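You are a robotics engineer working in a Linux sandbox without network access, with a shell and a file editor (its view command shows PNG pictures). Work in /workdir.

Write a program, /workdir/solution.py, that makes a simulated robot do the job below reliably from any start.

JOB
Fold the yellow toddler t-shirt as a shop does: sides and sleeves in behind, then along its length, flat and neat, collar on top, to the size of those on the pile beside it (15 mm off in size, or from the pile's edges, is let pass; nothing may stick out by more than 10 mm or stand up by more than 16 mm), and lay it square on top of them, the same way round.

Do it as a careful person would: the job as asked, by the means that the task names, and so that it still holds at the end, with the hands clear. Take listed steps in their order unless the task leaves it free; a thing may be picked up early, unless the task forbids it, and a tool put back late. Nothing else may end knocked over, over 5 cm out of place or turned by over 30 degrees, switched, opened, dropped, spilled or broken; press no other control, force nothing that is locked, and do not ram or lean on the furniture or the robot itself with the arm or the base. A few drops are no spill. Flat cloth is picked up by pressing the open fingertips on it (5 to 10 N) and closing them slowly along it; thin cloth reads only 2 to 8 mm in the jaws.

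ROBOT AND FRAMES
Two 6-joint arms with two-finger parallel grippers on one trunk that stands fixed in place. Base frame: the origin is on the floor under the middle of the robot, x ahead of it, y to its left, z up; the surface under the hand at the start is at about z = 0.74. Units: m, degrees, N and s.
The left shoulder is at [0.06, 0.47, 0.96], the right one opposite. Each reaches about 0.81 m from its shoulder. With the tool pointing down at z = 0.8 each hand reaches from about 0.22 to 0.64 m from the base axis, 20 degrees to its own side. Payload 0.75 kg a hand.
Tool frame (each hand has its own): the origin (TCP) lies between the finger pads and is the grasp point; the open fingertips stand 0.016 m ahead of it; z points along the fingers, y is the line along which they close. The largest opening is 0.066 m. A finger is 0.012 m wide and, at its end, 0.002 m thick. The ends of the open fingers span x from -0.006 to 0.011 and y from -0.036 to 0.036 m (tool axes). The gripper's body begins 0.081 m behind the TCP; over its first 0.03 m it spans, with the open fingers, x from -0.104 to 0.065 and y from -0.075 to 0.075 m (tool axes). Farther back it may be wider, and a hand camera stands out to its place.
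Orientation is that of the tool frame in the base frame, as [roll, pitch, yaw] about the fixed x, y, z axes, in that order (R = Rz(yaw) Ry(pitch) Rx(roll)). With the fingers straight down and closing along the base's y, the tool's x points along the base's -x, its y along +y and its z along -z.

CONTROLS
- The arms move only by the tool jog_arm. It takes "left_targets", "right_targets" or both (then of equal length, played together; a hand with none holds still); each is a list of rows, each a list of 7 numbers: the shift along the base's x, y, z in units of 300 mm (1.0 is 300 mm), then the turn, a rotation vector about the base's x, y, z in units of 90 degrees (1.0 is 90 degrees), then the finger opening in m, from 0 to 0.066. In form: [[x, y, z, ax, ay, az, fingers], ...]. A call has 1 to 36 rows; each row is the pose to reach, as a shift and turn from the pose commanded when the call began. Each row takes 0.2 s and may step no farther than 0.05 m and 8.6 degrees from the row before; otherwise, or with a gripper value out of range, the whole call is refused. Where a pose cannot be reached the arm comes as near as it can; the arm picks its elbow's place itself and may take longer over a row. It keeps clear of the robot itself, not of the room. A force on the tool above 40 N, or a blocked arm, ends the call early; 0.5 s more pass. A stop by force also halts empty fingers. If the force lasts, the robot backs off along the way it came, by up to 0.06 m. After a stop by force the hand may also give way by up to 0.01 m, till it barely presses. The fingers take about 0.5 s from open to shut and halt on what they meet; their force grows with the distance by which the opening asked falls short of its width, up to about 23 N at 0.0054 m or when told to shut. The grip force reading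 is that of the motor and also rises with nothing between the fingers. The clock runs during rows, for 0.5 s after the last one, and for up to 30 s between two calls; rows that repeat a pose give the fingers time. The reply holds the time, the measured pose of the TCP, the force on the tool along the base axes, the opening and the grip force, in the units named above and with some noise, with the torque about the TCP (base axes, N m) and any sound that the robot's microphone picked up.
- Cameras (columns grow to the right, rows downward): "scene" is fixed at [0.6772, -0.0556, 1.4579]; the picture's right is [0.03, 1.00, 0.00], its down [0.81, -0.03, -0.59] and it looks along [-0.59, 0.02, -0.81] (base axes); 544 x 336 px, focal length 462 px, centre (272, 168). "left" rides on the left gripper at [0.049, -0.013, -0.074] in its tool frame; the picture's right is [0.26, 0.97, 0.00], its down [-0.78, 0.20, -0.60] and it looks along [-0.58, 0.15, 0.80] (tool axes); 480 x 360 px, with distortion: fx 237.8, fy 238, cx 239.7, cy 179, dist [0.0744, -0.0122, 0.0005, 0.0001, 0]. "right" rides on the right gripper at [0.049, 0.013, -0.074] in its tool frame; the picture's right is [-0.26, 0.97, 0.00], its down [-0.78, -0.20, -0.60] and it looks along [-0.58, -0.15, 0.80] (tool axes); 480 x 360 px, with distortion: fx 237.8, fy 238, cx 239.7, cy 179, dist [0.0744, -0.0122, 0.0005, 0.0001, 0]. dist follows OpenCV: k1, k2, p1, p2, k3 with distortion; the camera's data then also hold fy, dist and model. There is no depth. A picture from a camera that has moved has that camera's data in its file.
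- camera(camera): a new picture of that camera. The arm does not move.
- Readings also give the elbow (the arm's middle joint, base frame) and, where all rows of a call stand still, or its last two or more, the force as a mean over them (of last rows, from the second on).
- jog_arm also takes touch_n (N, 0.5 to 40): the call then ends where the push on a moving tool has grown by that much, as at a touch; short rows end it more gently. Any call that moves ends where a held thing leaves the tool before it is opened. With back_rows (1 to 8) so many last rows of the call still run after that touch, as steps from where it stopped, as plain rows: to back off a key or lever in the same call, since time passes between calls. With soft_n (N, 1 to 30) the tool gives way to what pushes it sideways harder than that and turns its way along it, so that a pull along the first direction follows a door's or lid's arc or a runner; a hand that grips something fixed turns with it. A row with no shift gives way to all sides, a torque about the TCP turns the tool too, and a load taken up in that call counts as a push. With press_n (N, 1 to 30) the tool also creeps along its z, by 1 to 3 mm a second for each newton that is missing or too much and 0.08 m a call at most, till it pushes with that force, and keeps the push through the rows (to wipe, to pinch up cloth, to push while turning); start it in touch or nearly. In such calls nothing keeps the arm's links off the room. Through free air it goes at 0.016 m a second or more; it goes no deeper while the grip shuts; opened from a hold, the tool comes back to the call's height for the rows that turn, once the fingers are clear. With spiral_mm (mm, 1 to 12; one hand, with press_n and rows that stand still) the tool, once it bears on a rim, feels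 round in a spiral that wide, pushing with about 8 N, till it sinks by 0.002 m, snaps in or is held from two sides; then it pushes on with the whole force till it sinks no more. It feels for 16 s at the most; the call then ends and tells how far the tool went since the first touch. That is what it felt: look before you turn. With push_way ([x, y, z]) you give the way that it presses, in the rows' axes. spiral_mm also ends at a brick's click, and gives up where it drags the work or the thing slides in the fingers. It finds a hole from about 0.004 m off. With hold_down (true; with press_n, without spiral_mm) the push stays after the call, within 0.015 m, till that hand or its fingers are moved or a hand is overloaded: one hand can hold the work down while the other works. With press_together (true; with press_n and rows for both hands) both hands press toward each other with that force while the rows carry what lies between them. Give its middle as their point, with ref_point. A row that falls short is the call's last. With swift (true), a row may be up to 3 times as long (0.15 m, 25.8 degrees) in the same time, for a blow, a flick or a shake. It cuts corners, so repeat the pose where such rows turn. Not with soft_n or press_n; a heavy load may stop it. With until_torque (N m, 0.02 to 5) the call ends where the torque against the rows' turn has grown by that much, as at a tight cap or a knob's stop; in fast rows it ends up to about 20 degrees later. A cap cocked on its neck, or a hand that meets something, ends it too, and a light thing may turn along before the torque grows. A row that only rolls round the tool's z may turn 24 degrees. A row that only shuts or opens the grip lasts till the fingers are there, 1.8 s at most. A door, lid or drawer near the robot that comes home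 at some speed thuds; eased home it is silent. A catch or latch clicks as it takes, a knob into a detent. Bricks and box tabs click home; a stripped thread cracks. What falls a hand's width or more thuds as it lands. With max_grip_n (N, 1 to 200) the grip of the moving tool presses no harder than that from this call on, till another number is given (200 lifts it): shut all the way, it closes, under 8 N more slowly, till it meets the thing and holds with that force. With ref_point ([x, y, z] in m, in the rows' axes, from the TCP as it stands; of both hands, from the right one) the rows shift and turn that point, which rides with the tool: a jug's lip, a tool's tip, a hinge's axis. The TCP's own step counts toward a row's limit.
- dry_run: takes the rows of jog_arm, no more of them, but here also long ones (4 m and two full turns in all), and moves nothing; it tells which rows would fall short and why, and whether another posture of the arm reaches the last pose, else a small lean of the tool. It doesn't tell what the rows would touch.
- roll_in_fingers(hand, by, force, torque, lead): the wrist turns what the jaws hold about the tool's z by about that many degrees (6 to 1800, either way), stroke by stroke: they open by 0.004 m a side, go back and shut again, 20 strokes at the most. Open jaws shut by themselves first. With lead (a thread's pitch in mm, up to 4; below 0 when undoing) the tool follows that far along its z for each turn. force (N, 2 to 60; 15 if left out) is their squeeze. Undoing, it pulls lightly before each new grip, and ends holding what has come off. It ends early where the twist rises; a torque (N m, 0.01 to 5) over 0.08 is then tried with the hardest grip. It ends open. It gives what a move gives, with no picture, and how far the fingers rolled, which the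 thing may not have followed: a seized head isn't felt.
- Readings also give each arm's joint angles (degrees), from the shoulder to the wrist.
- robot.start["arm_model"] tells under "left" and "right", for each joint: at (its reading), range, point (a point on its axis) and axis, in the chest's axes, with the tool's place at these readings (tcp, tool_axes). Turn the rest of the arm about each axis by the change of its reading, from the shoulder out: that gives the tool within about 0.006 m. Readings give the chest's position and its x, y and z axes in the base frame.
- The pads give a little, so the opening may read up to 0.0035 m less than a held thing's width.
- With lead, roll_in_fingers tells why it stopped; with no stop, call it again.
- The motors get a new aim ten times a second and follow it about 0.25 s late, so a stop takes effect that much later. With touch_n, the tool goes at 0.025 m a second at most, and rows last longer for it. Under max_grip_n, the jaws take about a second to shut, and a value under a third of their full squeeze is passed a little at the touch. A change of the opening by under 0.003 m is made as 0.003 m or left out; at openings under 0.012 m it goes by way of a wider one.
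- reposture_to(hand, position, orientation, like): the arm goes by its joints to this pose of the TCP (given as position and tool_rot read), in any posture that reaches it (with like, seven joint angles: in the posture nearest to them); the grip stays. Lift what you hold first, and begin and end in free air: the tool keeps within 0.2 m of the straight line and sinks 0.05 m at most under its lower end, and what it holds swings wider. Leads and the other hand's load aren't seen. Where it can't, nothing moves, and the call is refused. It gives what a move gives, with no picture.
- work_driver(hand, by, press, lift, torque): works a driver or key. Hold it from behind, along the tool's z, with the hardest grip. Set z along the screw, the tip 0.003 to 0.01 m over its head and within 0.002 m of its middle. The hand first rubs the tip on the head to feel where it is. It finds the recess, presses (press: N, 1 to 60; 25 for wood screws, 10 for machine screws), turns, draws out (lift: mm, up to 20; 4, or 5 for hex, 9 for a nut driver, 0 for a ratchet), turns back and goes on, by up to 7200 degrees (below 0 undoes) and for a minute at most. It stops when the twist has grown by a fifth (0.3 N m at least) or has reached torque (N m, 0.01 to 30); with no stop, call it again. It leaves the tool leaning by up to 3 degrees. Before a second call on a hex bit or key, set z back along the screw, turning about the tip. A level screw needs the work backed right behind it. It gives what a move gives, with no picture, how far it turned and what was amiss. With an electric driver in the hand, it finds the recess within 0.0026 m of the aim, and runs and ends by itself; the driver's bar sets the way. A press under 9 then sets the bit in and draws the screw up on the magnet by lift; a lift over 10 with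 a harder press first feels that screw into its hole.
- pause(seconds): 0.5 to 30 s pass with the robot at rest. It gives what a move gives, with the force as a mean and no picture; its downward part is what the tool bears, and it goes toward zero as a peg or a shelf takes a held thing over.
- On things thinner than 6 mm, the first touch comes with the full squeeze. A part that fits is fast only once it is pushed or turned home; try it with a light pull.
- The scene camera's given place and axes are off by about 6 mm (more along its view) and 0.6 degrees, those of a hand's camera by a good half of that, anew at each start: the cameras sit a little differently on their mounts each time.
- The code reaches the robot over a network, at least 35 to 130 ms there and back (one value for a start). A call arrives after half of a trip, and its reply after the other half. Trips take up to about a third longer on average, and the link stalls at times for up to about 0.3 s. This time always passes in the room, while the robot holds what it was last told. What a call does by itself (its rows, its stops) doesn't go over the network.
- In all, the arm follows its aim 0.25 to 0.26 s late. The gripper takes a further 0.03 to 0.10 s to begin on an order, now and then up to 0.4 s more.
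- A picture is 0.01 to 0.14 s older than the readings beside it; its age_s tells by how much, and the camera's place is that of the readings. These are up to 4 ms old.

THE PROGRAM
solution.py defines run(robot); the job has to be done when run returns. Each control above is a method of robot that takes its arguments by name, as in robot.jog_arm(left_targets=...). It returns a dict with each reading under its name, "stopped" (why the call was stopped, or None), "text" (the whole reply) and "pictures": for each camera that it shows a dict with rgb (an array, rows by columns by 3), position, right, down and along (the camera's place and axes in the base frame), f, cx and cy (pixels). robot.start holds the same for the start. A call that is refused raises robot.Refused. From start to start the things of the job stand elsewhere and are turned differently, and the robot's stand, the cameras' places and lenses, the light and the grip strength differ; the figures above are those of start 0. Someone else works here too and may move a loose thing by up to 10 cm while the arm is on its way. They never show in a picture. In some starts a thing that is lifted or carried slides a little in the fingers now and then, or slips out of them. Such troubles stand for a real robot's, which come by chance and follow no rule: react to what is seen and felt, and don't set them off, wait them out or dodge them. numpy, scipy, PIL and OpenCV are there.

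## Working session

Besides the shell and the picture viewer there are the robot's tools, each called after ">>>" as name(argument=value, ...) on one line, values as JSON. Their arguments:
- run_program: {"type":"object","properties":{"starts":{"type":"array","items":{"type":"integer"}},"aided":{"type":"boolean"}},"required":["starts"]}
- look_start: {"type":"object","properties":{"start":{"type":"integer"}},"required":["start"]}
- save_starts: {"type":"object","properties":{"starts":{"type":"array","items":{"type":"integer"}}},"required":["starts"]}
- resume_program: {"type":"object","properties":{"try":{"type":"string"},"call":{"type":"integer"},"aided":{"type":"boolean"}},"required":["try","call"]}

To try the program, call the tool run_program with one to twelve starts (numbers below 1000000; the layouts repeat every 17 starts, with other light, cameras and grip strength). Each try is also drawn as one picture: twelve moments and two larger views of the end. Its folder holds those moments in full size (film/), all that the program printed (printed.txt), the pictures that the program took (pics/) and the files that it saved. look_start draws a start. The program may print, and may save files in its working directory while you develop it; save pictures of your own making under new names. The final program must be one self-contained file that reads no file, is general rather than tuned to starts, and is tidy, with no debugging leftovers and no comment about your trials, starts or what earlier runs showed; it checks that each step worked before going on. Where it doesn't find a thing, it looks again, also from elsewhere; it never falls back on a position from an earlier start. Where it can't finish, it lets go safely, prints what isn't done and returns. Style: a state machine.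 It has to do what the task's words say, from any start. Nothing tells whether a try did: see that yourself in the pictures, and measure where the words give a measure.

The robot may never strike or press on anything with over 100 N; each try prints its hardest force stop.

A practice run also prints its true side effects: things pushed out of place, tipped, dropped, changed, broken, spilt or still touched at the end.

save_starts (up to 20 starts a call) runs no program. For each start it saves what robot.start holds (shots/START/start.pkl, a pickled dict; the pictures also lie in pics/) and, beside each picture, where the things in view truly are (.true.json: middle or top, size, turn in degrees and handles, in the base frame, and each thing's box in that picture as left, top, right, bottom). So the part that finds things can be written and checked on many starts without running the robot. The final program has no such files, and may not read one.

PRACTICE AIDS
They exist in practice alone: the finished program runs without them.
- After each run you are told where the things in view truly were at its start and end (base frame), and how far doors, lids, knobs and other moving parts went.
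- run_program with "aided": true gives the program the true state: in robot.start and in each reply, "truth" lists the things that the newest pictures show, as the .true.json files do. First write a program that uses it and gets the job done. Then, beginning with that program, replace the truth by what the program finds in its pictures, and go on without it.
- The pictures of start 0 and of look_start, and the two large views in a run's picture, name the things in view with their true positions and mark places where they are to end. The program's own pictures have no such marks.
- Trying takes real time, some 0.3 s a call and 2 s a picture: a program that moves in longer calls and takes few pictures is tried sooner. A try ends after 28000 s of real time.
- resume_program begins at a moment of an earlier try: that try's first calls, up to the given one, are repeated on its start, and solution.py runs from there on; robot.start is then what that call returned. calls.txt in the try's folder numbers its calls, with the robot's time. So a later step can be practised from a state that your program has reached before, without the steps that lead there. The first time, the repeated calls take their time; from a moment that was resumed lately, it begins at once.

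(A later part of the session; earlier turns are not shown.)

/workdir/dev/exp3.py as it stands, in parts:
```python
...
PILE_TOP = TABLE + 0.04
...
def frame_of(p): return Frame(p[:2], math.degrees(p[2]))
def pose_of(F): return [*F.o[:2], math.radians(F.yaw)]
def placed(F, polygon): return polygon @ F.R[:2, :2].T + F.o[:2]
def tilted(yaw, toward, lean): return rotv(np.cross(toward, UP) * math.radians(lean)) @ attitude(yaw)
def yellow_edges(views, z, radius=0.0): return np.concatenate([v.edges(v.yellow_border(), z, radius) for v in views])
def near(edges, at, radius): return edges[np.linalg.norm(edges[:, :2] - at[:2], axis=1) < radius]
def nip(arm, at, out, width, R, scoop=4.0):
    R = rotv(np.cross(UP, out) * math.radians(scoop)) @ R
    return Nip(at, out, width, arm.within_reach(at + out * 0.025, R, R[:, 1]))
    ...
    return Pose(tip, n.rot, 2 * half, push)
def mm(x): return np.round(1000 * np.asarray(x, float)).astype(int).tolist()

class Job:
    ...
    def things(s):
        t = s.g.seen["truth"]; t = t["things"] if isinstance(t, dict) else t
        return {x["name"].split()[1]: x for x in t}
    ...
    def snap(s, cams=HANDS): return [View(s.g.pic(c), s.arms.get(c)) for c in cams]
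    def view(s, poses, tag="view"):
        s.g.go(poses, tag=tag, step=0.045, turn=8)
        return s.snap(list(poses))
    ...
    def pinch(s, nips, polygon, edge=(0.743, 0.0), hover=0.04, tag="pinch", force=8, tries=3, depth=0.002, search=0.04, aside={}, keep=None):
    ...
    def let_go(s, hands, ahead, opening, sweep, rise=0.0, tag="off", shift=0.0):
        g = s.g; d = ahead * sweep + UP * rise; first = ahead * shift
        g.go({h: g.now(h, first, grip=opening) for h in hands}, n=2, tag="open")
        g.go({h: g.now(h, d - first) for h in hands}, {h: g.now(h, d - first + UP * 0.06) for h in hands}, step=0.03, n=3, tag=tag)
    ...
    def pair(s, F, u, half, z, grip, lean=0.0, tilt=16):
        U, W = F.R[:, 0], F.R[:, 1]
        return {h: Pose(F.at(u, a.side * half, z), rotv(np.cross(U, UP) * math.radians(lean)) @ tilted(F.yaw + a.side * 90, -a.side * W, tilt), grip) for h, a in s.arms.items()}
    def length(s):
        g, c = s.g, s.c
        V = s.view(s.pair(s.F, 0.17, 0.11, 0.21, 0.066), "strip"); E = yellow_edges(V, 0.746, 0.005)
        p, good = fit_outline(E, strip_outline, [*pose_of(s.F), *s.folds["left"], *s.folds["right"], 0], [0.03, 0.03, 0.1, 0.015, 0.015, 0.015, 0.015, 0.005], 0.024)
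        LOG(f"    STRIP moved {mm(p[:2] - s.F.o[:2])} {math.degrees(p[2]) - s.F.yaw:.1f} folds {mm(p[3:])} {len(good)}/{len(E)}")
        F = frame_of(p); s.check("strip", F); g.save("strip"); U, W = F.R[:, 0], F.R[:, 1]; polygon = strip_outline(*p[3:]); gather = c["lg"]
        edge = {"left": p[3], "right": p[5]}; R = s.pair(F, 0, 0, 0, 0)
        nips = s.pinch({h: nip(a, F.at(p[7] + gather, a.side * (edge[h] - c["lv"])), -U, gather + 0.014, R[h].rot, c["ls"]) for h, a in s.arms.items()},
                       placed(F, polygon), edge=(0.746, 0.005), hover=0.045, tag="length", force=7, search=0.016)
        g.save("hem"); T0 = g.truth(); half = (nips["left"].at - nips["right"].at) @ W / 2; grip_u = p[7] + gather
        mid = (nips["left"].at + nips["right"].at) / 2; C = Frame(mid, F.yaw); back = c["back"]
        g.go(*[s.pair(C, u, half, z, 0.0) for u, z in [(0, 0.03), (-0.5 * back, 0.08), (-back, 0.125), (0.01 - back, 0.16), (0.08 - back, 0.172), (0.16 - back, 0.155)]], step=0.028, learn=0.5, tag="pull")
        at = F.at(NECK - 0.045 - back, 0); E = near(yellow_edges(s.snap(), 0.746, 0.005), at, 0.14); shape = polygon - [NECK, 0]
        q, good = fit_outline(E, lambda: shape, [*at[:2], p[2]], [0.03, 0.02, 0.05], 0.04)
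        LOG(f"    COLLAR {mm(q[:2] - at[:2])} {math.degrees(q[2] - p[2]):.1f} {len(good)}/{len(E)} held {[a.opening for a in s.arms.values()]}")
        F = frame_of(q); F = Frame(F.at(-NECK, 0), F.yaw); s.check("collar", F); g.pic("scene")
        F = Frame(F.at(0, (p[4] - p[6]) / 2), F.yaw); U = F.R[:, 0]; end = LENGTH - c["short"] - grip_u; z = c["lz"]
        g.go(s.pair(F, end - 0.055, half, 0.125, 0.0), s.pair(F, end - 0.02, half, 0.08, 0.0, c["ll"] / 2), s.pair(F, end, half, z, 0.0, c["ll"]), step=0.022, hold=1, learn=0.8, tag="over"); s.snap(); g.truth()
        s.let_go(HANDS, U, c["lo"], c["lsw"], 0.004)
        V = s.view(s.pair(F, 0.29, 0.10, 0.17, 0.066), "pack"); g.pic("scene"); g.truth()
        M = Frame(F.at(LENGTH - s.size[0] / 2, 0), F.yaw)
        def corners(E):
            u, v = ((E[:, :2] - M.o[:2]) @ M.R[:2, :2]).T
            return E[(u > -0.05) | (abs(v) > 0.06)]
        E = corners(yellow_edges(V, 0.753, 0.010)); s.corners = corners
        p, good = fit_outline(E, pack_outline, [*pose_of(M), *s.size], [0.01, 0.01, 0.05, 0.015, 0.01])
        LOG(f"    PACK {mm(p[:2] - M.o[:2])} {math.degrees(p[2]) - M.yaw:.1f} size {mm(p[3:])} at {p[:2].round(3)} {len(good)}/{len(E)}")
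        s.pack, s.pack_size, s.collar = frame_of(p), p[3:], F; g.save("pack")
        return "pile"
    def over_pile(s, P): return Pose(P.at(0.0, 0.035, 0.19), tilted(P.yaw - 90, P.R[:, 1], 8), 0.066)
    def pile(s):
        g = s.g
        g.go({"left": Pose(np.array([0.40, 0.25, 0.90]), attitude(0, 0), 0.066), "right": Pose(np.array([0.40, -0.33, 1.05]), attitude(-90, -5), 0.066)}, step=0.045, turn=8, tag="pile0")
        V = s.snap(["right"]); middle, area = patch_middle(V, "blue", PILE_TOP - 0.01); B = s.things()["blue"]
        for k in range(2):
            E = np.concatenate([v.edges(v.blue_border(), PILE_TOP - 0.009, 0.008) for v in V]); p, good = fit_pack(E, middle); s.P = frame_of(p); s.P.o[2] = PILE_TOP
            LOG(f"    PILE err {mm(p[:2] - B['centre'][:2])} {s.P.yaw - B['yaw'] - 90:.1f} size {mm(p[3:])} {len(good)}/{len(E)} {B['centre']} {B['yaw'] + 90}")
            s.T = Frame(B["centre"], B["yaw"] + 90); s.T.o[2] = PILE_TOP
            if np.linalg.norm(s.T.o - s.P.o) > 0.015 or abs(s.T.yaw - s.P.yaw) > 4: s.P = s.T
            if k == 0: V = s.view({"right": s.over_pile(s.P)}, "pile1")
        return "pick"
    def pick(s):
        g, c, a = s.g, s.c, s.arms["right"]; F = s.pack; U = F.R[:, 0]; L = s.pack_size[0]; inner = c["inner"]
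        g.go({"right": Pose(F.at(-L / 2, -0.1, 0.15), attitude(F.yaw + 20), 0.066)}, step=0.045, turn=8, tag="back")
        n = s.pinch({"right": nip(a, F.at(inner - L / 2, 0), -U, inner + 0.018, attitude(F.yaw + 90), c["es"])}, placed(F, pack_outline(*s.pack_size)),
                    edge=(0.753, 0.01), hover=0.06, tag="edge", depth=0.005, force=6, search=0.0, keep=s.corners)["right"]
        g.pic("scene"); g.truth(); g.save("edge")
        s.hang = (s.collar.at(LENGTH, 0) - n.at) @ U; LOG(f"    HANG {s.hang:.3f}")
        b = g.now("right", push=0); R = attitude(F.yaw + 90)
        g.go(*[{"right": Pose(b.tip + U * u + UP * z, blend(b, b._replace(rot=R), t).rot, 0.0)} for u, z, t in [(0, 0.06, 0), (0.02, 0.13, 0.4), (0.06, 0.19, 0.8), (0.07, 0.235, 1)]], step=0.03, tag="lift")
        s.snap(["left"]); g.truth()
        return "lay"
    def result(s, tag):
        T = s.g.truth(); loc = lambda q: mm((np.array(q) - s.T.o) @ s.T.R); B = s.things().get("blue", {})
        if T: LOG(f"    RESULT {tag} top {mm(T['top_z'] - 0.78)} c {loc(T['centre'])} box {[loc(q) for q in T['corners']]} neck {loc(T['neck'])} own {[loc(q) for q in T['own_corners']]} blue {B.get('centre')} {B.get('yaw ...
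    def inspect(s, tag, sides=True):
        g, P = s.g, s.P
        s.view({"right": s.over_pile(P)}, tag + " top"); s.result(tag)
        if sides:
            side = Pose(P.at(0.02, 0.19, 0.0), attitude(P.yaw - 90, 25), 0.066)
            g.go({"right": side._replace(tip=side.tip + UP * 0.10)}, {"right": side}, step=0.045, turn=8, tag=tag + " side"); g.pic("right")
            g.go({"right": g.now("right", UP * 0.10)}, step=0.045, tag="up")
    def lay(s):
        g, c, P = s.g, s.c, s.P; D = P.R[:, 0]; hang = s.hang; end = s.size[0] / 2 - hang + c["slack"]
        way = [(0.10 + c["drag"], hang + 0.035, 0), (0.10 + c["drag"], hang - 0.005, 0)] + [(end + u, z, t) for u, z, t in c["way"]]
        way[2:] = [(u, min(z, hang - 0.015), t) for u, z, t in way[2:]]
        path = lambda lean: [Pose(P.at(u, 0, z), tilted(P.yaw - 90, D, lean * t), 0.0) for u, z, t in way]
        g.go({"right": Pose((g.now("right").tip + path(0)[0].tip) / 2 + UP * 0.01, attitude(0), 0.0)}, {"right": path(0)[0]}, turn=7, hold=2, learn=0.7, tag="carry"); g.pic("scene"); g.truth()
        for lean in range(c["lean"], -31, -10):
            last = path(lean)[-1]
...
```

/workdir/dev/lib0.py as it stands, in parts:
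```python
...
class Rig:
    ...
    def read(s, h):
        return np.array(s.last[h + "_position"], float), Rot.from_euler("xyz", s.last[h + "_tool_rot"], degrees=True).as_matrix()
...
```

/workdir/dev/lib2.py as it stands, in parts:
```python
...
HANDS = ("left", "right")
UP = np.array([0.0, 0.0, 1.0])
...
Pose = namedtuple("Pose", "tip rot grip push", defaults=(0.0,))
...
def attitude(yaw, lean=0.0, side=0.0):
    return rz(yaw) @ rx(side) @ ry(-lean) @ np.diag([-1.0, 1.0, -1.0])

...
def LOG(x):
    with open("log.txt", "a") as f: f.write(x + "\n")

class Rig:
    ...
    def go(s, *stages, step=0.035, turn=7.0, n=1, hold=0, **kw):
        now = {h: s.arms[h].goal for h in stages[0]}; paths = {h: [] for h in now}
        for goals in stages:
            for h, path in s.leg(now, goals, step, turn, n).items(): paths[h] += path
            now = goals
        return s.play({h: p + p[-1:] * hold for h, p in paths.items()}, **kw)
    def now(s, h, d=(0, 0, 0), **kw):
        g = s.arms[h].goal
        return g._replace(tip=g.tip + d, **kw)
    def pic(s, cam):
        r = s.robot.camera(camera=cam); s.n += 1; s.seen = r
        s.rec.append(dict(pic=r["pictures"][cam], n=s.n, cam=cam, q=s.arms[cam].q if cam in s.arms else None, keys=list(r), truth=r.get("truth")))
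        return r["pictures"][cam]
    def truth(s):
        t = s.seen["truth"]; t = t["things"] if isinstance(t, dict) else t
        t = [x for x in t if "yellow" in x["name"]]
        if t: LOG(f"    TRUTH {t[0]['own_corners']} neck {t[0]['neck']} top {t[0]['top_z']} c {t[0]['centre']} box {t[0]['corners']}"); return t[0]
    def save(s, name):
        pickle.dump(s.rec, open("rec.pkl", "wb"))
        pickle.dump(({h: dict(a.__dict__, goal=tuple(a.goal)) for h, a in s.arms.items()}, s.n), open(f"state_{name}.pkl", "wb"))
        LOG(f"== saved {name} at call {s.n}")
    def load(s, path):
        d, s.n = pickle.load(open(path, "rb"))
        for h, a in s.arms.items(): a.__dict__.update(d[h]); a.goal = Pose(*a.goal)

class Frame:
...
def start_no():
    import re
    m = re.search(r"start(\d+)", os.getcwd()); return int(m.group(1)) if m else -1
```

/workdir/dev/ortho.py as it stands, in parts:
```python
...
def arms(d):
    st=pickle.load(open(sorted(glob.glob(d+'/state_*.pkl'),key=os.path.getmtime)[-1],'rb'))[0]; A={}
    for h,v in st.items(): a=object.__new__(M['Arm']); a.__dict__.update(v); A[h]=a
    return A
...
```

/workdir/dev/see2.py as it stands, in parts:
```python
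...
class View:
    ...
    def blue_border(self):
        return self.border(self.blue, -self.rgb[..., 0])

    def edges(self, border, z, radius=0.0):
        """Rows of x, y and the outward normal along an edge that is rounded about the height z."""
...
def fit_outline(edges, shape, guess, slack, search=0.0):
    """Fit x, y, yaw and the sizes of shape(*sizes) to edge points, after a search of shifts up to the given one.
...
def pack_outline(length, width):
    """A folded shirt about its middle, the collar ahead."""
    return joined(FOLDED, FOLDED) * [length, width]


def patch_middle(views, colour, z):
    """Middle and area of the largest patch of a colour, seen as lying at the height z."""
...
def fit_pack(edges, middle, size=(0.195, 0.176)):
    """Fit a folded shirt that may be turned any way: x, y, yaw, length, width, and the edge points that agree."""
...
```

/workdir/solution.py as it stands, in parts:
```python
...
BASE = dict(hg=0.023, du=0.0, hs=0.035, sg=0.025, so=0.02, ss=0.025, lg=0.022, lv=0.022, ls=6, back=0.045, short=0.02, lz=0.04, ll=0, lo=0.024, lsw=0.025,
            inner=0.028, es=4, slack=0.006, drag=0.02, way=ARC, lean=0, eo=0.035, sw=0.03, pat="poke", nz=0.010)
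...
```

View /tmp/a.png

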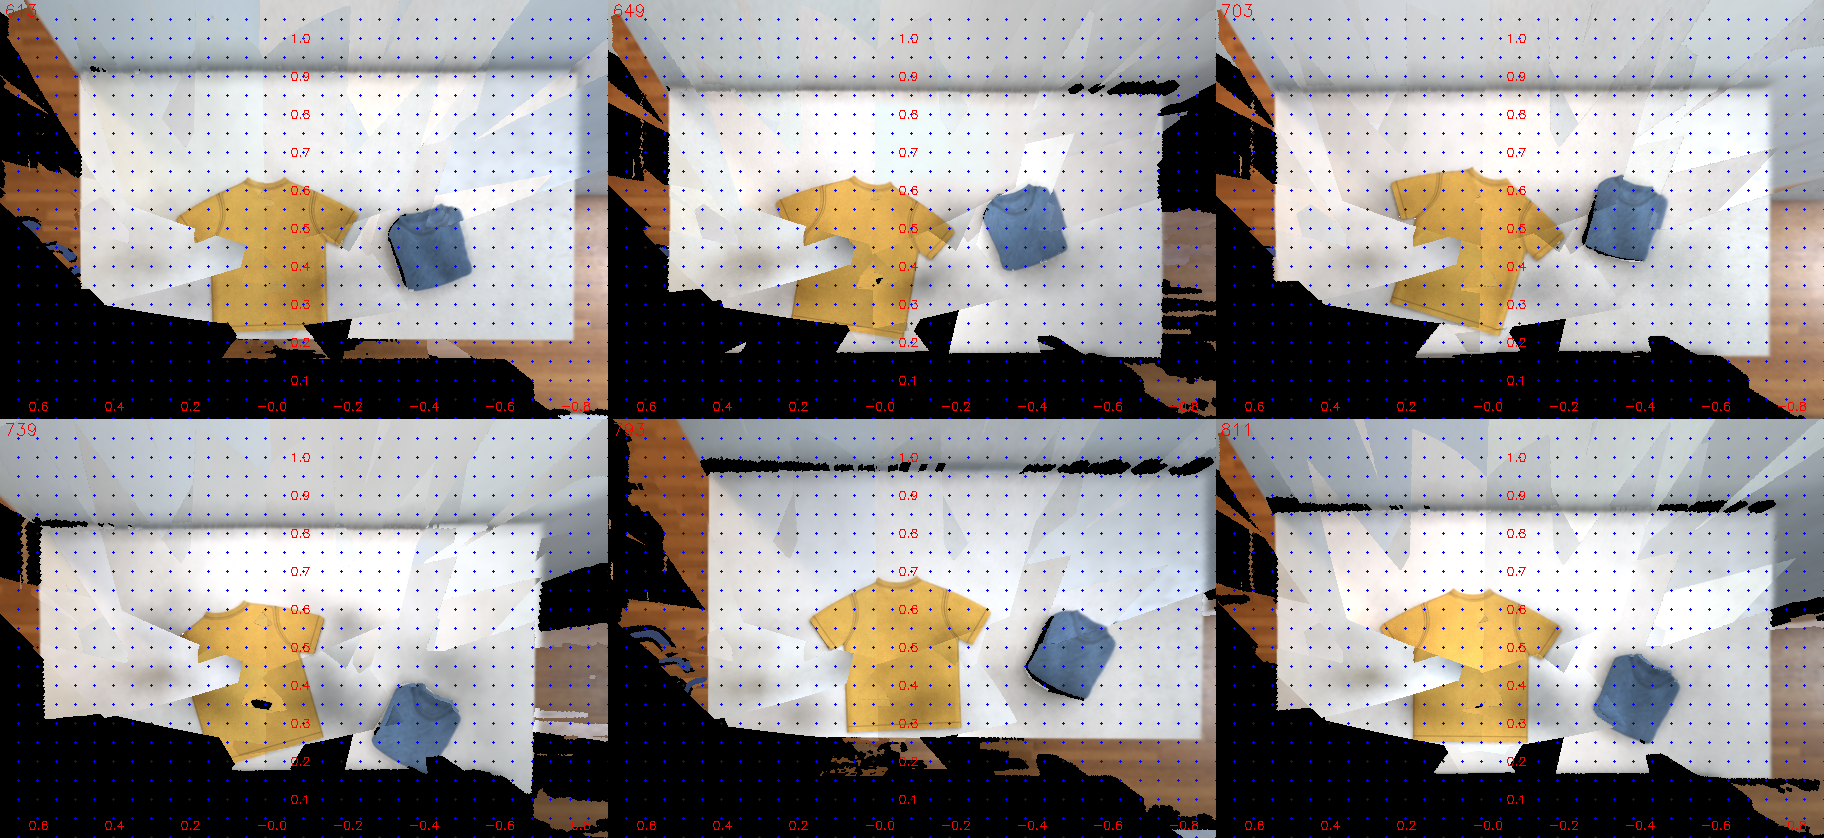

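```bash
cd /workdir/dev; python3 - <<'E'
s=open('exp3.py').read()
i=s.index('    def over_pile')
head=s[:i]
head=head.replace('''        s.pack, s.pack_size, s.collar = frame_of(p), p[3:], F; g.save("pack")
        return "pile"
''','''        s.pack, s.pack_size, s.collar = frame_of(p), p[3:], F; g.save("pack")
        return "flip" if c["flip"] else "pile"
''').replace('''        def corners(E):
            u, v = ((E[:, :2] - M.o[:2]) @ M.R[:2, :2]).T
            return E[(u > -0.05) | (abs(v) > 0.06)]
        E = corners(yellow_edges(V, 0.753, 0.010)); s.corners = corners
''','''        E = corners(M)(yellow_edges(V, 0.753, 0.010))
''').replace('def mm(x)','''def corners(M):
    def keep(E):
        u, v = ((E[:, :2] - M.o[:2]) @ M.R[:2, :2]).T
        return E[(u > -0.05) | (abs(v) > 0.06)]
    return keep
def mm(x)''')
tail='''    def over_pile(s, P): return Pose(P.at(0.0, 0.035, 0.19), tilted(P.yaw - 90, P.R[:, 1], 8), 0.066)
    def find_pack(s, V, M, tag):
        E = corners(M)(near(yellow_edges(V, 0.753, 0.010), M.o, 0.2))
        p, good = fit_outline(E, pack_outline, [*pose_of(M), *s.pack_size], [0.03, 0.03, 0.2, 0.008, 0.008], 0.032)
        LOG(f"    FIND {tag} {mm((np.r_[p[:2], 0] - M.o) @ M.R)[:2]} {math.degrees(p[2]) - M.yaw:.1f} size {mm(p[3:])} at {p[:2].round(3)} {len(good)}/{len(E)}")
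        s.pack = frame_of(p); s.result(tag, s.pack)
    def flip(s):
        g, c, F = s.g, s.c, s.pack; U, W = F.R[:, 0], F.R[:, 1]; L, B = s.pack_size; R = s.pair(F, 0, 0, 0, 0); inner = c["fi"]
        nips = s.pinch({h: nip(a, F.at(inner - L / 2, a.side * (B / 2 - c["fv"])), -U, inner + 0.018, R[h].rot, 6) for h, a in s.arms.items()},
                       placed(F, pack_outline(L, B)), edge=(0.753, 0.01), hover=0.06, tag="flip", depth=0.005, force=6, search=0.0, keep=corners(F))
        half = (nips["left"].at - nips["right"].at) @ W / 2; hang = L - inner; C = Frame((nips["left"].at + nips["right"].at) / 2, F.yaw); N = Frame([0.31, -0.02], 0)
        g.go(s.pair(C, 0, half, 0.04, 0.0), s.pair(C, -0.03, half, 0.12, 0.0), s.pair(N, 0, half, hang + 0.025, 0.0), step=0.025, hold=1, learn=0.5, tag="hang"); g.pic("scene")
        g.go(*[s.pair(N, u, half, z, 0.0) for u, z in [(0.035, hang - 0.015), (0.09, 0.115), (0.15, 0.06), (0.2, 0.028), (0.23, 0.024)]], step=0.022, hold=1, learn=0.7, tag="down"); s.snap()
        s.let_go(HANDS, N.R[:, 0], 0.03, 0.03, 0.004, shift=0.012)
        M = Frame(N.at(0.23 + inner - L / 2, 0), 180)
        V = s.view(s.pair(Frame(M.o, 0), 0, 0.10, 0.17, 0.066), "flipped"); g.pic("scene"); s.find_pack(V, M, "flipped"); g.save("flipped")
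        return "pile"
    def pile(s):
        g = s.g
        g.go({"left": Pose(np.array([0.40, 0.25, 0.90]), attitude(0, 0), 0.066), "right": Pose(np.array([0.40, -0.33, 1.05]), attitude(-90, -5), 0.066)}, step=0.045, turn=8, tag="pile0")
        V = s.snap(["right"]); middle, area = patch_middle(V, "blue", PILE_TOP - 0.01); B = s.things()["blue"]
        E = np.concatenate([v.edges(v.blue_border(), PILE_TOP - 0.009, 0.008) for v in V]); p, good = fit_pack(E, middle); s.P = frame_of(p); s.P.o[2] = PILE_TOP
        LOG(f"    PILE err {mm(p[:2] - B['centre'][:2])} {s.P.yaw - B['yaw'] - 90:.1f} size {mm(p[3:])} {len(good)}/{len(E)} {B['centre']} {B['yaw'] + 90}")
        s.T = Frame(B["centre"], B["yaw"] + 90); s.T.o[2] = PILE_TOP
        if np.linalg.norm(s.T.o - s.P.o) > 0.015 or abs(s.T.yaw - s.P.yaw) > 4: s.P = s.T
        return "slide"
    def slide(s):
        g, c, a, F = s.g, s.c, s.arms["right"], s.pack; G = Frame(s.P.at(0, 0.18 + c["gap"]), s.P.yaw); G.o[0] = max(G.o[0], 0.275)
        turn = (G.yaw - F.yaw + 270) % 360 - 270; yaw = 90 if c["flip"] else 0; z = c["sz"]
        at = lambda t, z: {"right": Pose(F.o + (G.o - F.o) * t + UP * z, attitude(yaw + turn * t), 0.066)}
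        g.go({"right": Pose(F.at(0, 0, 0.15) - [0, 0.1, 0], attitude(yaw / 2), 0.066)}, at(0, 0.09), at(0, 0.055), step=0.045, turn=8, hold=1, learn=1, tag="slide hover")
        g.go(at(0, z), step=0.02, hold=1, tag="slide press")
        g.go(*[at(t, z) for t in np.linspace(0, 1, 5)[1:]], step=0.015, turn=7, hold=2, tag="slide"); g.pic("scene")
        g.go(at(1, 0.07), step=0.02, tag="up")
        V = s.view({"right": s.over_pile(G)}, "slid"); s.find_pack(V, G, "slid"); g.save("slid")
        return "haul"
    def haul(s):
        g, c, a, F, P = s.g, s.c, s.arms["right"], s.pack, s.P; inner = c["inner"]; side = 1 if c["peel"] else -1; B = s.pack_size[1]; D = -P.R[:, 1]
        eye = {"left": Pose(np.array([0.40, 0.16 + 0.05 * side, 0.83]), attitude(-90, 35), 0.066)}
        n = s.pinch({"right": nip(a, F.at(0, side * (B / 2 - inner)), side * F.R[:, 1], inner + 0.018, attitude(F.yaw), c["es"])}, placed(F, pack_outline(*s.pack_size)),
                    edge=(0.753, 0.01), hover=0.06, tag="edge", depth=0.004, force=6, search=0.0, keep=corners(F), aside=eye)["right"]
        g.save("edge"); start = ((n.at - P.o) @ P.R)[:2]; end = inner - B / 2 - c["slack"]; h = c["h"]; lean = c["lean"]
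        if c["peel"]: way = [[(start[1] - 0.005, 0.04, 0), (start[1] - 0.05, 0.8 * h, 0.3), (start[1] - 0.12, h, 0.6)], [(start[1] - 0.20, h, 1)], [((start[1] - 0.2 + end + 0.05) / 2, (h + 0.07) / 2, 1)], [(end + 0.04, 0.066, 0.6), (end, 0.06, 0)]]
        else: way = [[(start[1], 0.03, 0), (0.125, 0.7 * h, 0.7), (0.09, h, 1)], [(0.045, h, 1)], [(0.0, (h + 0.06) / 2, 0.8)], [(end + 0.03, 0.062, 0.4), (end, 0.06, 0)]]
        for part in way:
            share = lambda v: np.clip((v - 0.09) / (start[1] - 0.09), 0, 1)
            g.go(*[{"right": Pose(P.at(start[0] * share(v), v, z - 0.04), tilted(P.yaw + (F.yaw - P.yaw) * share(v), D, lean * t), 0.0)} for v, z, t in part], step=0.018, learn=0.5, tag="haul")
            g.pic("scene"); g.pic("left"); g.pic("right")
        LOG(f"    HELD {a.opening}"); s.result("held", s.T)
        s.let_go(["right"], D, c["eo"], max(0.012, c["sw"]), 0.004, shift=0.012)
        s.inspect("laid"); g.save("laid")
        return "pat"
    def result(s, tag, F):
        T = s.g.truth(); loc = lambda q: mm((np.array(q) - F.o) @ F.R); B = s.things().get("blue", {})
        if T: LOG(f"    RESULT {tag} top {mm(T['top_z'] - F.o[2])} c {loc(T['centre'])} box {[loc(q) for q in T['corners']]} neck {loc(T['neck'])} own {[loc(q) for q in T['own_corners']]} blue {B.get('centre')} {B.get('yaw')}")
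    def inspect(s, tag, sides=True):
        g, P = s.g, s.P
        s.view({"right": Pose(P.at(0.0, 0.06, 0.19), tilted(P.yaw - 90, P.R[:, 1], 15), 0.066)}, tag + " top"); s.result(tag, s.T); g.pic("scene"); g.pic("left")
    def pat(s):
        g, c, P = s.g, s.c, s.P; path = []
        at = lambda u, v, z, yaw=-90, grip=0.066, push=0: {"right": Pose(P.at(u, v, z), tilted(P.yaw + yaw, P.R[:, 0], -10 * (P.at(u, v)[0] < 0.27)), grip, push)}
        if c["pat"] == "poke":
            g.go(at(-0.045, 0.06, 0.06), hold=1, learn=1, step=0.045, turn=8, tag="pat hover")
            for u, v in [(-0.045, 0.05), (-0.045, 0), (-0.045, -0.05), (0.03, -0.05), (0.03, 0.05)]: path += [at(u, v, 0.05), at(u, v, 0.012), at(u, v, 0.012), at(u, v, 0.05)]
            g.go(*path, step=0.04, tag="pat"); s.inspect("patted")
        if c["pat"] == "push":
            g.go(at(0, -0.125, 0.08), at(0, -0.125, -0.028), hold=1, learn=1, step=0.03, turn=8, tag="push hover")
            g.go(at(0, -0.075, -0.028), step=0.008, tag="push", touch_n=8)
            g.go({"right": g.now("right", -0.02 * P.R[:, 1])}, {"right": g.now("right", -0.02 * P.R[:, 1] + 0.1 * UP)}, tag="up"); s.inspect("pushed")
        g.save("end")
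        return None
'''
open('exp4.py','w').write(head+tail)
open('e10.py','w').write('''BASE = dict(hg=0.023, du=0.003, hs=0.035, sg=0.025, so=0.02, ss=0.025, lg=0.02, lv=0.022, ls=6, back=0.045, short=0.006, lz=0.04, ll=0, lo=0.024, lsw=0.025,
            flip=False, fi=0.024, fv=0.022, gap=0.055, sz=0.010, peel=False, inner=0.024, es=8, slack=0.008, h=0.085, lean=0, eo=0.035, sw=0.03, pat="poke")
VARIANTS = [
    dict(peel=True, h=0.10, gap=0.03),
    dict(peel=True, h=0.13, gap=0.03, es=12, pat="push"),
    dict(peel=True, h=0.075, gap=0.10, inner=0.03, sz=0.013),
    dict(peel=True, h=0.09, gap=0.05, inner=0.018, lean=30, sz=0.007),
    dict(flip=True),
    dict(flip=True, h=0.065, fi=0.03, sz=0.013, es=12),
    dict(flip=True, h=0.11, fi=0.018, sz=0.007, inner=0.018),
    dict(flip=True, h=0.085, lean=35, fv=0.028, inner=0.03),
    dict(h=0.085, lean=-35, pat="push"),
    dict(h=0.065, lean=35, inner=0.035),
    dict(h=0.11, lean=35, es=12),
    dict(h=0.085, inner=0.018, es=4),
]
def run(robot):
    c = dict(BASE, **VARIANTS[(start_no() // 17) % 12]); LOG(str(VARIANTS[(start_no() // 17) % 12]))
    job = Job(robot, c); state = "survey"
    try:
        while state: state = getattr(job, state)()
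    finally: job.g.save("last")
''')
E
cat lib2.py see2.py exp4.py e10.py > ../solution.py
python3 -c "
for k,l in enumerate([13,14,15,16,0,1,2,3,4,5,6,7]): print(816+17*k+l, end=', ')"
for s in 829 847 865 883 884 902 920 938 956 974 992 1010; do echo "== $s"; python3 mock.py $s 2>&1 | tail -4; grep -E "IK miss" /tmp/mock/start$s/log.txt | head -3; done
```

```text
829, 847, 865, 883, 884, 902, 920, 938, 956, 974, 992, 1010, == 829
done, sim time 143.8
== 847
unreachable right [ 0.546 -0.023  0.835] [ 59.  70.  39. -79.  71. 121.]
unreachable right [ 0.539 -0.019  0.833] [ 60.  70.  39. -79.  71. 122.]
unreachable right [ 0.532 -0.014  0.832] [ 60.  70.  39. -78.  72. 122.]
done, sim time 153.0
   IK miss right 0.0048 [ 58.  70.  38. -75.  71. 113.]
   IK miss right 0.0424 [ 58.  70.  39. -79.  70. 120.]
   IK miss right 0.0424 [ 58.  70.  39. -79.  70. 120.]
== 865
done, sim time 151.4
== 883
done, sim time 151.8
== 884
done, sim time 164.2
== 902
done, sim time 171.0
== 920
                 ~~~~~~~~^^^
  File "<string>", line 735, in run
  File "<string>", line 664, in pile
KeyError: 'blue'
== 938
done, sim time 170.8
== 956
done, sim time 150.2
== 974
done, sim time 151.6
== 992
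done, sim time 151.0
== 1010
done, sim time 151.2
```

```bash
cd /workdir/dev; python3 - <<'E'
import json,glob,pickle,numpy as np,math
from show import pics
L={}
for f in glob.glob('/workdir/shots/*/pics/*.true.json'):
    n=int(f.split('/')[3])%17
    for t in json.load(open(f))['things']:
        if 'blue' in t['name']: L[n]=(t['centre'][0],t['centre'][1],t['yaw']+90)
L.update({2:(0.399,-0.503,-19),5:(0.434,-0.456,-6),10:(0.456,-0.434,-22),12:(0.379,-0.396,-27)})
for n in range(17):
    if n not in L: print(n,'?'); continue
    x,y,a=L[n]; v=np.array([-math.sin(math.radians(a)),math.cos(math.radians(a))]); o=np.array([x,y])
    print(n,L[n],*[f"| gap {g}: c {(o+v*(.18+g)).round(3)} left edge {(o+v*(.27+g)).round(3)} d {np.linalg.norm(o+v*(.27+g)-[.06,-.47]):.3f}" for g in (0.03,0.1)])
E
```

```text
0 (0.438, -0.461, -4.0) | gap 0.03: c [ 0.453 -0.252] left edge [ 0.459 -0.162] d 0.504 | gap 0.1: c [ 0.458 -0.182] left edge [ 0.464 -0.092] d 0.553
1 (0.45, -0.418, 17.0) | gap 0.03: c [ 0.389 -0.217] left edge [ 0.362 -0.131] d 0.454 | gap 0.1: c [ 0.368 -0.15 ] left edge [ 0.342 -0.064] d 0.494
2 (0.399, -0.503, -19) | gap 0.03: c [ 0.467 -0.304] left edge [ 0.497 -0.219] d 0.503 | gap 0.1: c [ 0.49  -0.238] left edge [ 0.519 -0.153] d 0.558
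3 (0.5, -0.384, 20.0) | gap 0.03: c [ 0.428 -0.187] left edge [ 0.397 -0.102] d 0.499 | gap 0.1: c [ 0.404 -0.121] left edge [ 0.373 -0.036] d 0.535
4 (0.375, -0.401, 11.0) | gap 0.03: c [ 0.335 -0.195] left edge [ 0.318 -0.107] d 0.446 | gap 0.1: c [ 0.322 -0.126] left edge [ 0.304 -0.038] d 0.497
5 (0.434, -0.456, -6) | gap 0.03: c [ 0.456 -0.247] left edge [ 0.465 -0.158] d 0.512 | gap 0.1: c [ 0.463 -0.178] left edge [ 0.473 -0.088] d 0.562
6 (0.516, -0.366, -17.0) | gap 0.03: c [ 0.577 -0.165] left edge [ 0.604 -0.079] d 0.670 | gap 0.1: c [ 0.598 -0.098] left edge [ 0.624 -0.012] d 0.727
7 (0.337, -0.364, 17.0) | gap 0.03: c [ 0.276 -0.163] left edge [ 0.249 -0.077] d 0.436 | gap 0.1: c [ 0.255 -0.096] left edge [ 0.229 -0.01 ] d 0.490
8 (0.298, -0.39, -28.0) | gap 0.03: c [ 0.397 -0.205] left edge [ 0.439 -0.125] d 0.512 | gap 0.1: c [ 0.429 -0.143] left edge [ 0.472 -0.063] d 0.579
9 (0.484, -0.399, -10.0) | gap 0.03: c [ 0.52  -0.192] left edge [ 0.536 -0.104] d 0.601 | gap 0.1: c [ 0.533 -0.123] left edge [ 0.548 -0.035] d 0.654
10 (0.456, -0.434, -22) | gap 0.03: c [ 0.535 -0.239] left edge [ 0.568 -0.156] d 0.598 | gap 0.1: c [ 0.561 -0.174] left edge [ 0.595 -0.091] d 0.655
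11 (0.48, -0.498, -28.0) | gap 0.03: c [ 0.579 -0.313] left edge [ 0.621 -0.233] d 0.609 | gap 0.1: c [ 0.611 -0.251] left edge [ 0.654 -0.171] d 0.665
12 (0.379, -0.396, -27) | gap 0.03: c [ 0.474 -0.209] left edge [ 0.515 -0.129] d 0.569 | gap 0.1: c [ 0.506 -0.147] left edge [ 0.547 -0.066] d 0.633
13 (0.473, -0.401, 13.0) | gap 0.03: c [ 0.426 -0.196] left edge [ 0.406 -0.109] d 0.500 | gap 0.1: c [ 0.41  -0.128] left edge [ 0.39 -0.04] d 0.542
14 (0.518, -0.357, -1.0) | gap 0.03: c [ 0.522 -0.147] left edge [ 0.523 -0.057] d 0.621 | gap 0.1: c [ 0.523 -0.077] left edge [0.524 0.013] d 0.670
15 (0.518, -0.367, 19.0) | gap 0.03: c [ 0.45  -0.168] left edge [ 0.42  -0.083] d 0.529 | gap 0.1: c [ 0.427 -0.102] left edge [ 0.398 -0.017] d 0.565
16 (0.413, -0.443, -10.0) | gap 0.03: c [ 0.449 -0.236] left edge [ 0.465 -0.148] d 0.518 | gap 0.1: c [ 0.462 -0.167] left edge [ 0.477 -0.079] d 0.572
```

>>> run_program(starts=[829,849,865,867,898,902,920,938,956,974,992,1010], aided=true)

```text
start 829: the program ran to its end; ended at 149 s after 128 calls; force stops 0; side effects: none; picture: runs/014_start829/film.png
truly, at the start (base frame, m): yellow toddler t-shirt middle [0.441, 0.047, 0.742], its own corners (two of the hem, then the upper outer ends) [[0.241, -0.11, 0.742], [0.231, 0.191, 0.742], [0.535, 0.28, 0.743], [0.549, -0.18, 0.743]], the middle of its top edge [0.621, 0.053, 0.742], 100% lying open; folded blue t-shirt middle [0.473, -0.401, 0.77], turned -77.0 degrees; folded green t-shirt middle [0.481, -0.403, 0.75], turned -80.0 degrees
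truly, at the end (base frame, m): yellow toddler t-shirt middle [0.478, -0.402, 0.791], its own corners (two of the hem, then the upper outer ends) [[0.556, -0.31, 0.776], [0.594, -0.422, 0.785], [0.473, -0.356, 0.793], [0.504, -0.434, 0.785]], the middle of its top edge [0.56, -0.361, 0.788], 29% lying open; folded blue t-shirt middle [0.476, -0.41, 0.77], turned -76.0 degrees; folded green t-shirt middle [0.481, -0.405, 0.75], turned -79.0 degrees

start 849: the program ran to its end; ended at 150 s after 129 calls; force stops 0; side effects: none; picture: runs/014_start849/film.png
truly, at the start (base frame, m): yellow toddler t-shirt middle [0.472, -0.039, 0.742], its own corners (two of the hem, then the upper outer ends) [[0.272, -0.196, 0.742], [0.262, 0.104, 0.743], [0.565, 0.195, 0.743], [0.581, -0.265, 0.743]], the middle of its top edge [0.652, -0.033, 0.742], 100% lying open; folded blue t-shirt middle [0.413, -0.443, 0.77], turned -100.0 degrees; folded green t-shirt middle [0.416, -0.451, 0.75], turned -103.0 degrees
truly, at the end (base frame, m): yellow toddler t-shirt middle [0.439, -0.337, 0.774], its own corners (two of the hem, then the upper outer ends) [[0.526, -0.325, 0.752], [0.459, -0.382, 0.79], [0.435, -0.269, 0.754], [0.461, -0.296, 0.749]], the middle of its top edge [0.52, -0.25, 0.749], 27% lying open; folded blue t-shirt middle [0.418, -0.418, 0.77], turned -97.0 degrees; folded green t-shirt middle [0.423, -0.424, 0.75], turned -99.0 degrees

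start 865: the program ran to its end; ended at 158 s after 128 calls; force stops 0; side effects: none; picture: runs/014_start865/film.png
truly, at the start (base frame, m): yellow toddler t-shirt middle [0.412, -0.064, 0.742], its own corners (two of the hem, then the upper outer ends) [[0.208, -0.216, 0.742], [0.206, 0.086, 0.742], [0.512, 0.167, 0.743], [0.513, -0.29, 0.742]], the middle of its top edge [0.592, -0.063, 0.742], 100% lying open; folded blue t-shirt middle [0.518, -0.367, 0.772], turned -71.0 degrees; folded green t-shirt middle [0.525, -0.366, 0.751], turned -74.0 degrees
truly, at the end (base frame, m): yellow toddler t-shirt middle [0.504, -0.377, 0.791], its own corners (two of the hem, then the upper outer ends) [[0.582, -0.291, 0.784], [0.615, -0.391, 0.785], [0.5, -0.337, 0.794], [0.534, -0.405, 0.786]], the middle of its top edge [0.586, -0.331, 0.796], 29% lying open; folded blue t-shirt middle [0.526, -0.397, 0.77], turned -68.0 degrees; folded green t-shirt middle [0.527, -0.373, 0.75], turned -73.0 degrees

start 867: the program ran to its end; ended at 158 s after 128 calls; force stops 0; side effects: none; picture: runs/014_start867/film.png
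truly, at the start (base frame, m): yellow toddler t-shirt middle [0.416, 0.019, 0.742], its own corners (two of the hem, then the upper outer ends) [[0.245, -0.169, 0.742], [0.185, 0.126, 0.743], [0.469, 0.265, 0.743], [0.56, -0.187, 0.743]], the middle of its top edge [0.592, 0.055, 0.742], 100% lying open; folded blue t-shirt middle [0.438, -0.461, 0.77], turned -94.0 degrees; folded green t-shirt middle [0.443, -0.468, 0.75], turned -96.0 degrees
truly, at the end (base frame, m): yellow toddler t-shirt middle [0.431, -0.47, 0.791], its own corners (two of the hem, then the upper outer ends) [[0.548, -0.373, 0.76], [0.517, -0.534, 0.787], [0.446, -0.421, 0.79], [0.447, -0.51, 0.788]], the middle of its top edge [0.519, -0.463, 0.787], 30% lying open; folded blue t-shirt middle [0.436, -0.476, 0.77], turned -92.0 degrees; folded green t-shirt middle [0.442, -0.472, 0.75], turned -96.0 degrees

start 898: the program ran to its end; ended at 167 s after 146 calls; force stops 0; side effects: none; picture: runs/014_start898/film.png
truly, at the start (base frame, m): yellow toddler t-shirt middle [0.496, 0.034, 0.742], its own corners (two of the hem, then the upper outer ends) [[0.255, -0.047, 0.742], [0.348, 0.24, 0.742], [0.664, 0.222, 0.743], [0.522, -0.217, 0.743]], the middle of its top edge [0.668, -0.022, 0.742], 100% lying open; folded blue t-shirt middle [0.518, -0.357, 0.77], turned -91.0 degrees; folded green t-shirt middle [0.524, -0.364, 0.75], turned -93.0 degrees
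truly, at the end (base frame, m): yellow toddler t-shirt middle [0.518, -0.356, 0.792], its own corners (two of the hem, then the upper outer ends) [[0.405, -0.266, 0.747], [0.646, -0.303, 0.757], [0.518, -0.311, 0.791], [0.538, -0.315, 0.785]], the middle of its top edge [0.551, -0.287, 0.801], 31% lying open; folded blue t-shirt middle [0.518, -0.36, 0.77], turned -91.0 degrees; folded green t-shirt middle [0.524, -0.364, 0.75], turned -93.0 degrees

start 902: the program ran to its end; ended at 166 s after 146 calls; force stops 0; side effects: none; picture: runs/014_start902/film.png
truly, at the start (base frame, m): yellow toddler t-shirt middle [0.439, -0.004, 0.742], its own corners (two of the hem, then the upper outer ends) [[0.238, -0.16, 0.742], [0.23, 0.141, 0.742], [0.533, 0.229, 0.743], [0.546, -0.231, 0.743]], the middle of its top edge [0.619, 0.001, 0.742], 100% lying open; folded blue t-shirt middle [0.45, -0.418, 0.77], turned -73.0 degrees; folded green t-shirt middle [0.457, -0.419, 0.75], turned -76.0 degrees
truly, at the end (base frame, m): yellow toddler t-shirt middle [0.438, -0.401, 0.788], its own corners (two of the hem, then the upper outer ends) [[0.365, -0.304, 0.744], [0.5, -0.334, 0.762], [0.425, -0.363, 0.784], [0.464, -0.351, 0.793]], the middle of its top edge [0.492, -0.317, 0.792], 29% lying open; folded blue t-shirt middle [0.464, -0.458, 0.77], turned -70.0 degrees; folded green t-shirt middle [0.461, -0.433, 0.75], turned -74.0 degrees

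start 920: the program ran to its end; ended at 194 s after 158 calls; force stops 0; side effects: none; picture: runs/014_start920/film.png
truly, at the start (base frame, m): yellow toddler t-shirt middle [0.39, -0.081, 0.742], its own corners (two of the hem, then the upper outer ends) [[0.179, -0.224, 0.742], [0.191, 0.077, 0.742], [0.5, 0.145, 0.743], [0.482, -0.315, 0.743]], the middle of its top edge [0.57, -0.088, 0.742], 100% lying open; folded blue t-shirt middle [0.399, -0.503, 0.77], turned -109.0 degrees; folded green t-shirt middle [0.399, -0.512, 0.75], turned -112.0 degrees
truly, at the end (base frame, m): yellow toddler t-shirt middle [0.403, -0.452, 0.778], its own corners (two of the hem, then the upper outer ends) [[0.436, -0.332, 0.743], [0.454, -0.475, 0.769], [0.438, -0.432, 0.779], [0.445, -0.43, 0.761]], the middle of its top edge [0.501, -0.43, 0.766], 32% lying open; folded blue t-shirt middle [0.379, -0.548, 0.77], turned -110.0 degrees; folded green t-shirt middle [0.397, -0.518, 0.75], turned -111.0 degrees

start 938: the program ran to its end; ended at 165 s after 146 calls; force stops 0; side effects: none; picture: runs/014_start938/film.png
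truly, at the start (base frame, m): yellow toddler t-shirt middle [0.436, 0.039, 0.742], its own corners (two of the hem, then the upper outer ends) [[0.209, -0.076, 0.742], [0.258, 0.221, 0.742], [0.573, 0.25, 0.743], [0.498, -0.204, 0.743]], the middle of its top edge [0.613, 0.01, 0.742], 100% lying open; folded blue t-shirt middle [0.5, -0.384, 0.77], turned -70.0 degrees; folded green t-shirt middle [0.508, -0.385, 0.75], turned -73.0 degrees
truly, at the end (base frame, m): yellow toddler t-shirt middle [0.477, -0.347, 0.78], its own corners (two of the hem, then the upper outer ends) [[0.464, -0.238, 0.751], [0.495, -0.299, 0.766], [0.534, -0.3, 0.778], [0.497, -0.326, 0.797]], the middle of its top edge [0.531, -0.27, 0.774], 31% lying open; folded blue t-shirt middle [0.51, -0.423, 0.77], turned -68.0 degrees; folded green t-shirt middle [0.509, -0.393, 0.75], turned -72.0 degrees

start 956: the program ran to its end; ended at 152 s after 129 calls; force stops 0; side effects: none; picture: runs/014_start956/film.png
truly, at the start (base frame, m): yellow toddler t-shirt middle [0.423, -0.011, 0.742], its own corners (two of the hem, then the upper outer ends) [[0.243, -0.191, 0.742], [0.198, 0.107, 0.742], [0.488, 0.231, 0.743], [0.557, -0.224, 0.743]], the middle of its top edge [0.601, 0.016, 0.742], 100% lying open; folded blue t-shirt middle [0.375, -0.401, 0.77], turned -79.0 degrees; folded green t-shirt middle [0.382, -0.403, 0.75], turned -82.0 degrees
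truly, at the end (base frame, m): yellow toddler t-shirt middle [0.361, -0.331, 0.787], its own corners (two of the hem, then the upper outer ends) [[0.47, -0.363, 0.784], [0.442, -0.258, 0.786], [0.374, -0.363, 0.795], [0.373, -0.291, 0.794]], the middle of its top edge [0.449, -0.317, 0.782], 27% lying open; folded blue t-shirt middle [0.367, -0.376, 0.77], turned -76.0 degrees; folded green t-shirt middle [0.375, -0.374, 0.75], turned -78.0 degrees

start 974: the program ran to its end; ended at 158 s after 128 calls; force stops 0; side effects: none; picture: runs/014_start974/film.png
truly, at the start (base frame, m): yellow toddler t-shirt middle [0.424, -0.089, 0.742], its own corners (two of the hem, then the upper outer ends) [[0.198, -0.207, 0.742], [0.244, 0.091, 0.742], [0.558, 0.124, 0.743], [0.489, -0.332, 0.743]], the middle of its top edge [0.602, -0.116, 0.742], 100% lying open; folded blue t-shirt middle [0.434, -0.456, 0.77], turned -96.0 degrees; folded green t-shirt middle [0.438, -0.463, 0.75], turned -98.0 degrees
truly, at the end (base frame, m): yellow toddler t-shirt middle [0.42, -0.448, 0.786], its own corners (two of the hem, then the upper outer ends) [[0.518, -0.511, 0.784], [0.523, -0.402, 0.778], [0.43, -0.48, 0.79], [0.435, -0.407, 0.792]], the middle of its top edge [0.515, -0.45, 0.782], 29% lying open; folded blue t-shirt middle [0.434, -0.489, 0.77], turned -93.0 degrees; folded green t-shirt middle [0.438, -0.471, 0.75], turned -97.0 degrees

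start 992: the program ran to its end; ended at 157 s after 128 calls; force stops 0; side effects: none; picture: runs/014_start992/film.png
truly, at the start (base frame, m): yellow toddler t-shirt middle [0.458, 0.035, 0.742], its own corners (two of the hem, then the upper outer ends) [[0.218, -0.048, 0.742], [0.308, 0.239, 0.743], [0.624, 0.224, 0.743], [0.487, -0.215, 0.743]], the middle of its top edge [0.631, -0.019, 0.742], 100% lying open; folded blue t-shirt middle [0.516, -0.366, 0.77], turned -107.0 degrees; folded green t-shirt middle [0.516, -0.375, 0.75], turned -110.0 degrees
truly, at the end (base frame, m): yellow toddler t-shirt middle [0.513, -0.305, 0.78], its own corners (two of the hem, then the upper outer ends) [[0.568, -0.406, 0.782], [0.586, -0.241, 0.755], [0.564, -0.287, 0.785], [0.504, -0.246, 0.768]], the middle of its top edge [0.603, -0.227, 0.742], 37% lying open; folded blue t-shirt middle [0.516, -0.366, 0.77], turned -107.0 degrees

start 1010: the program ran to its end; ended at 161 s after 140 calls; force stops 0; side effects: none; picture: runs/014_start1010/film.png
truly, at the start (base frame, m): yellow toddler t-shirt middle [0.411, 0.018, 0.742], its own corners (two of the hem, then the upper outer ends) [[0.202, -0.127, 0.742], [0.21, 0.174, 0.742], [0.518, 0.245, 0.743], [0.506, -0.215, 0.743]], the middle of its top edge [0.591, 0.013, 0.742], 100% lying open; folded blue t-shirt middle [0.337, -0.364, 0.77], turned -73.0 degrees; folded green t-shirt middle [0.345, -0.364, 0.75], turned -75.0 degrees
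truly, at the end (base frame, m): yellow toddler t-shirt middle [0.303, -0.315, 0.773], its own corners (two of the hem, then the upper outer ends) [[0.416, -0.373, 0.782], [0.32, -0.212, 0.749], [0.328, -0.281, 0.754], [0.286, -0.296, 0.776]], the middle of its top edge [0.325, -0.204, 0.742], 34% lying open; folded blue t-shirt middle [0.36, -0.417, 0.77], turned -63.0 degrees; folded green t-shirt middle [0.351, -0.386, 0.75], turned -71.0 degrees
```

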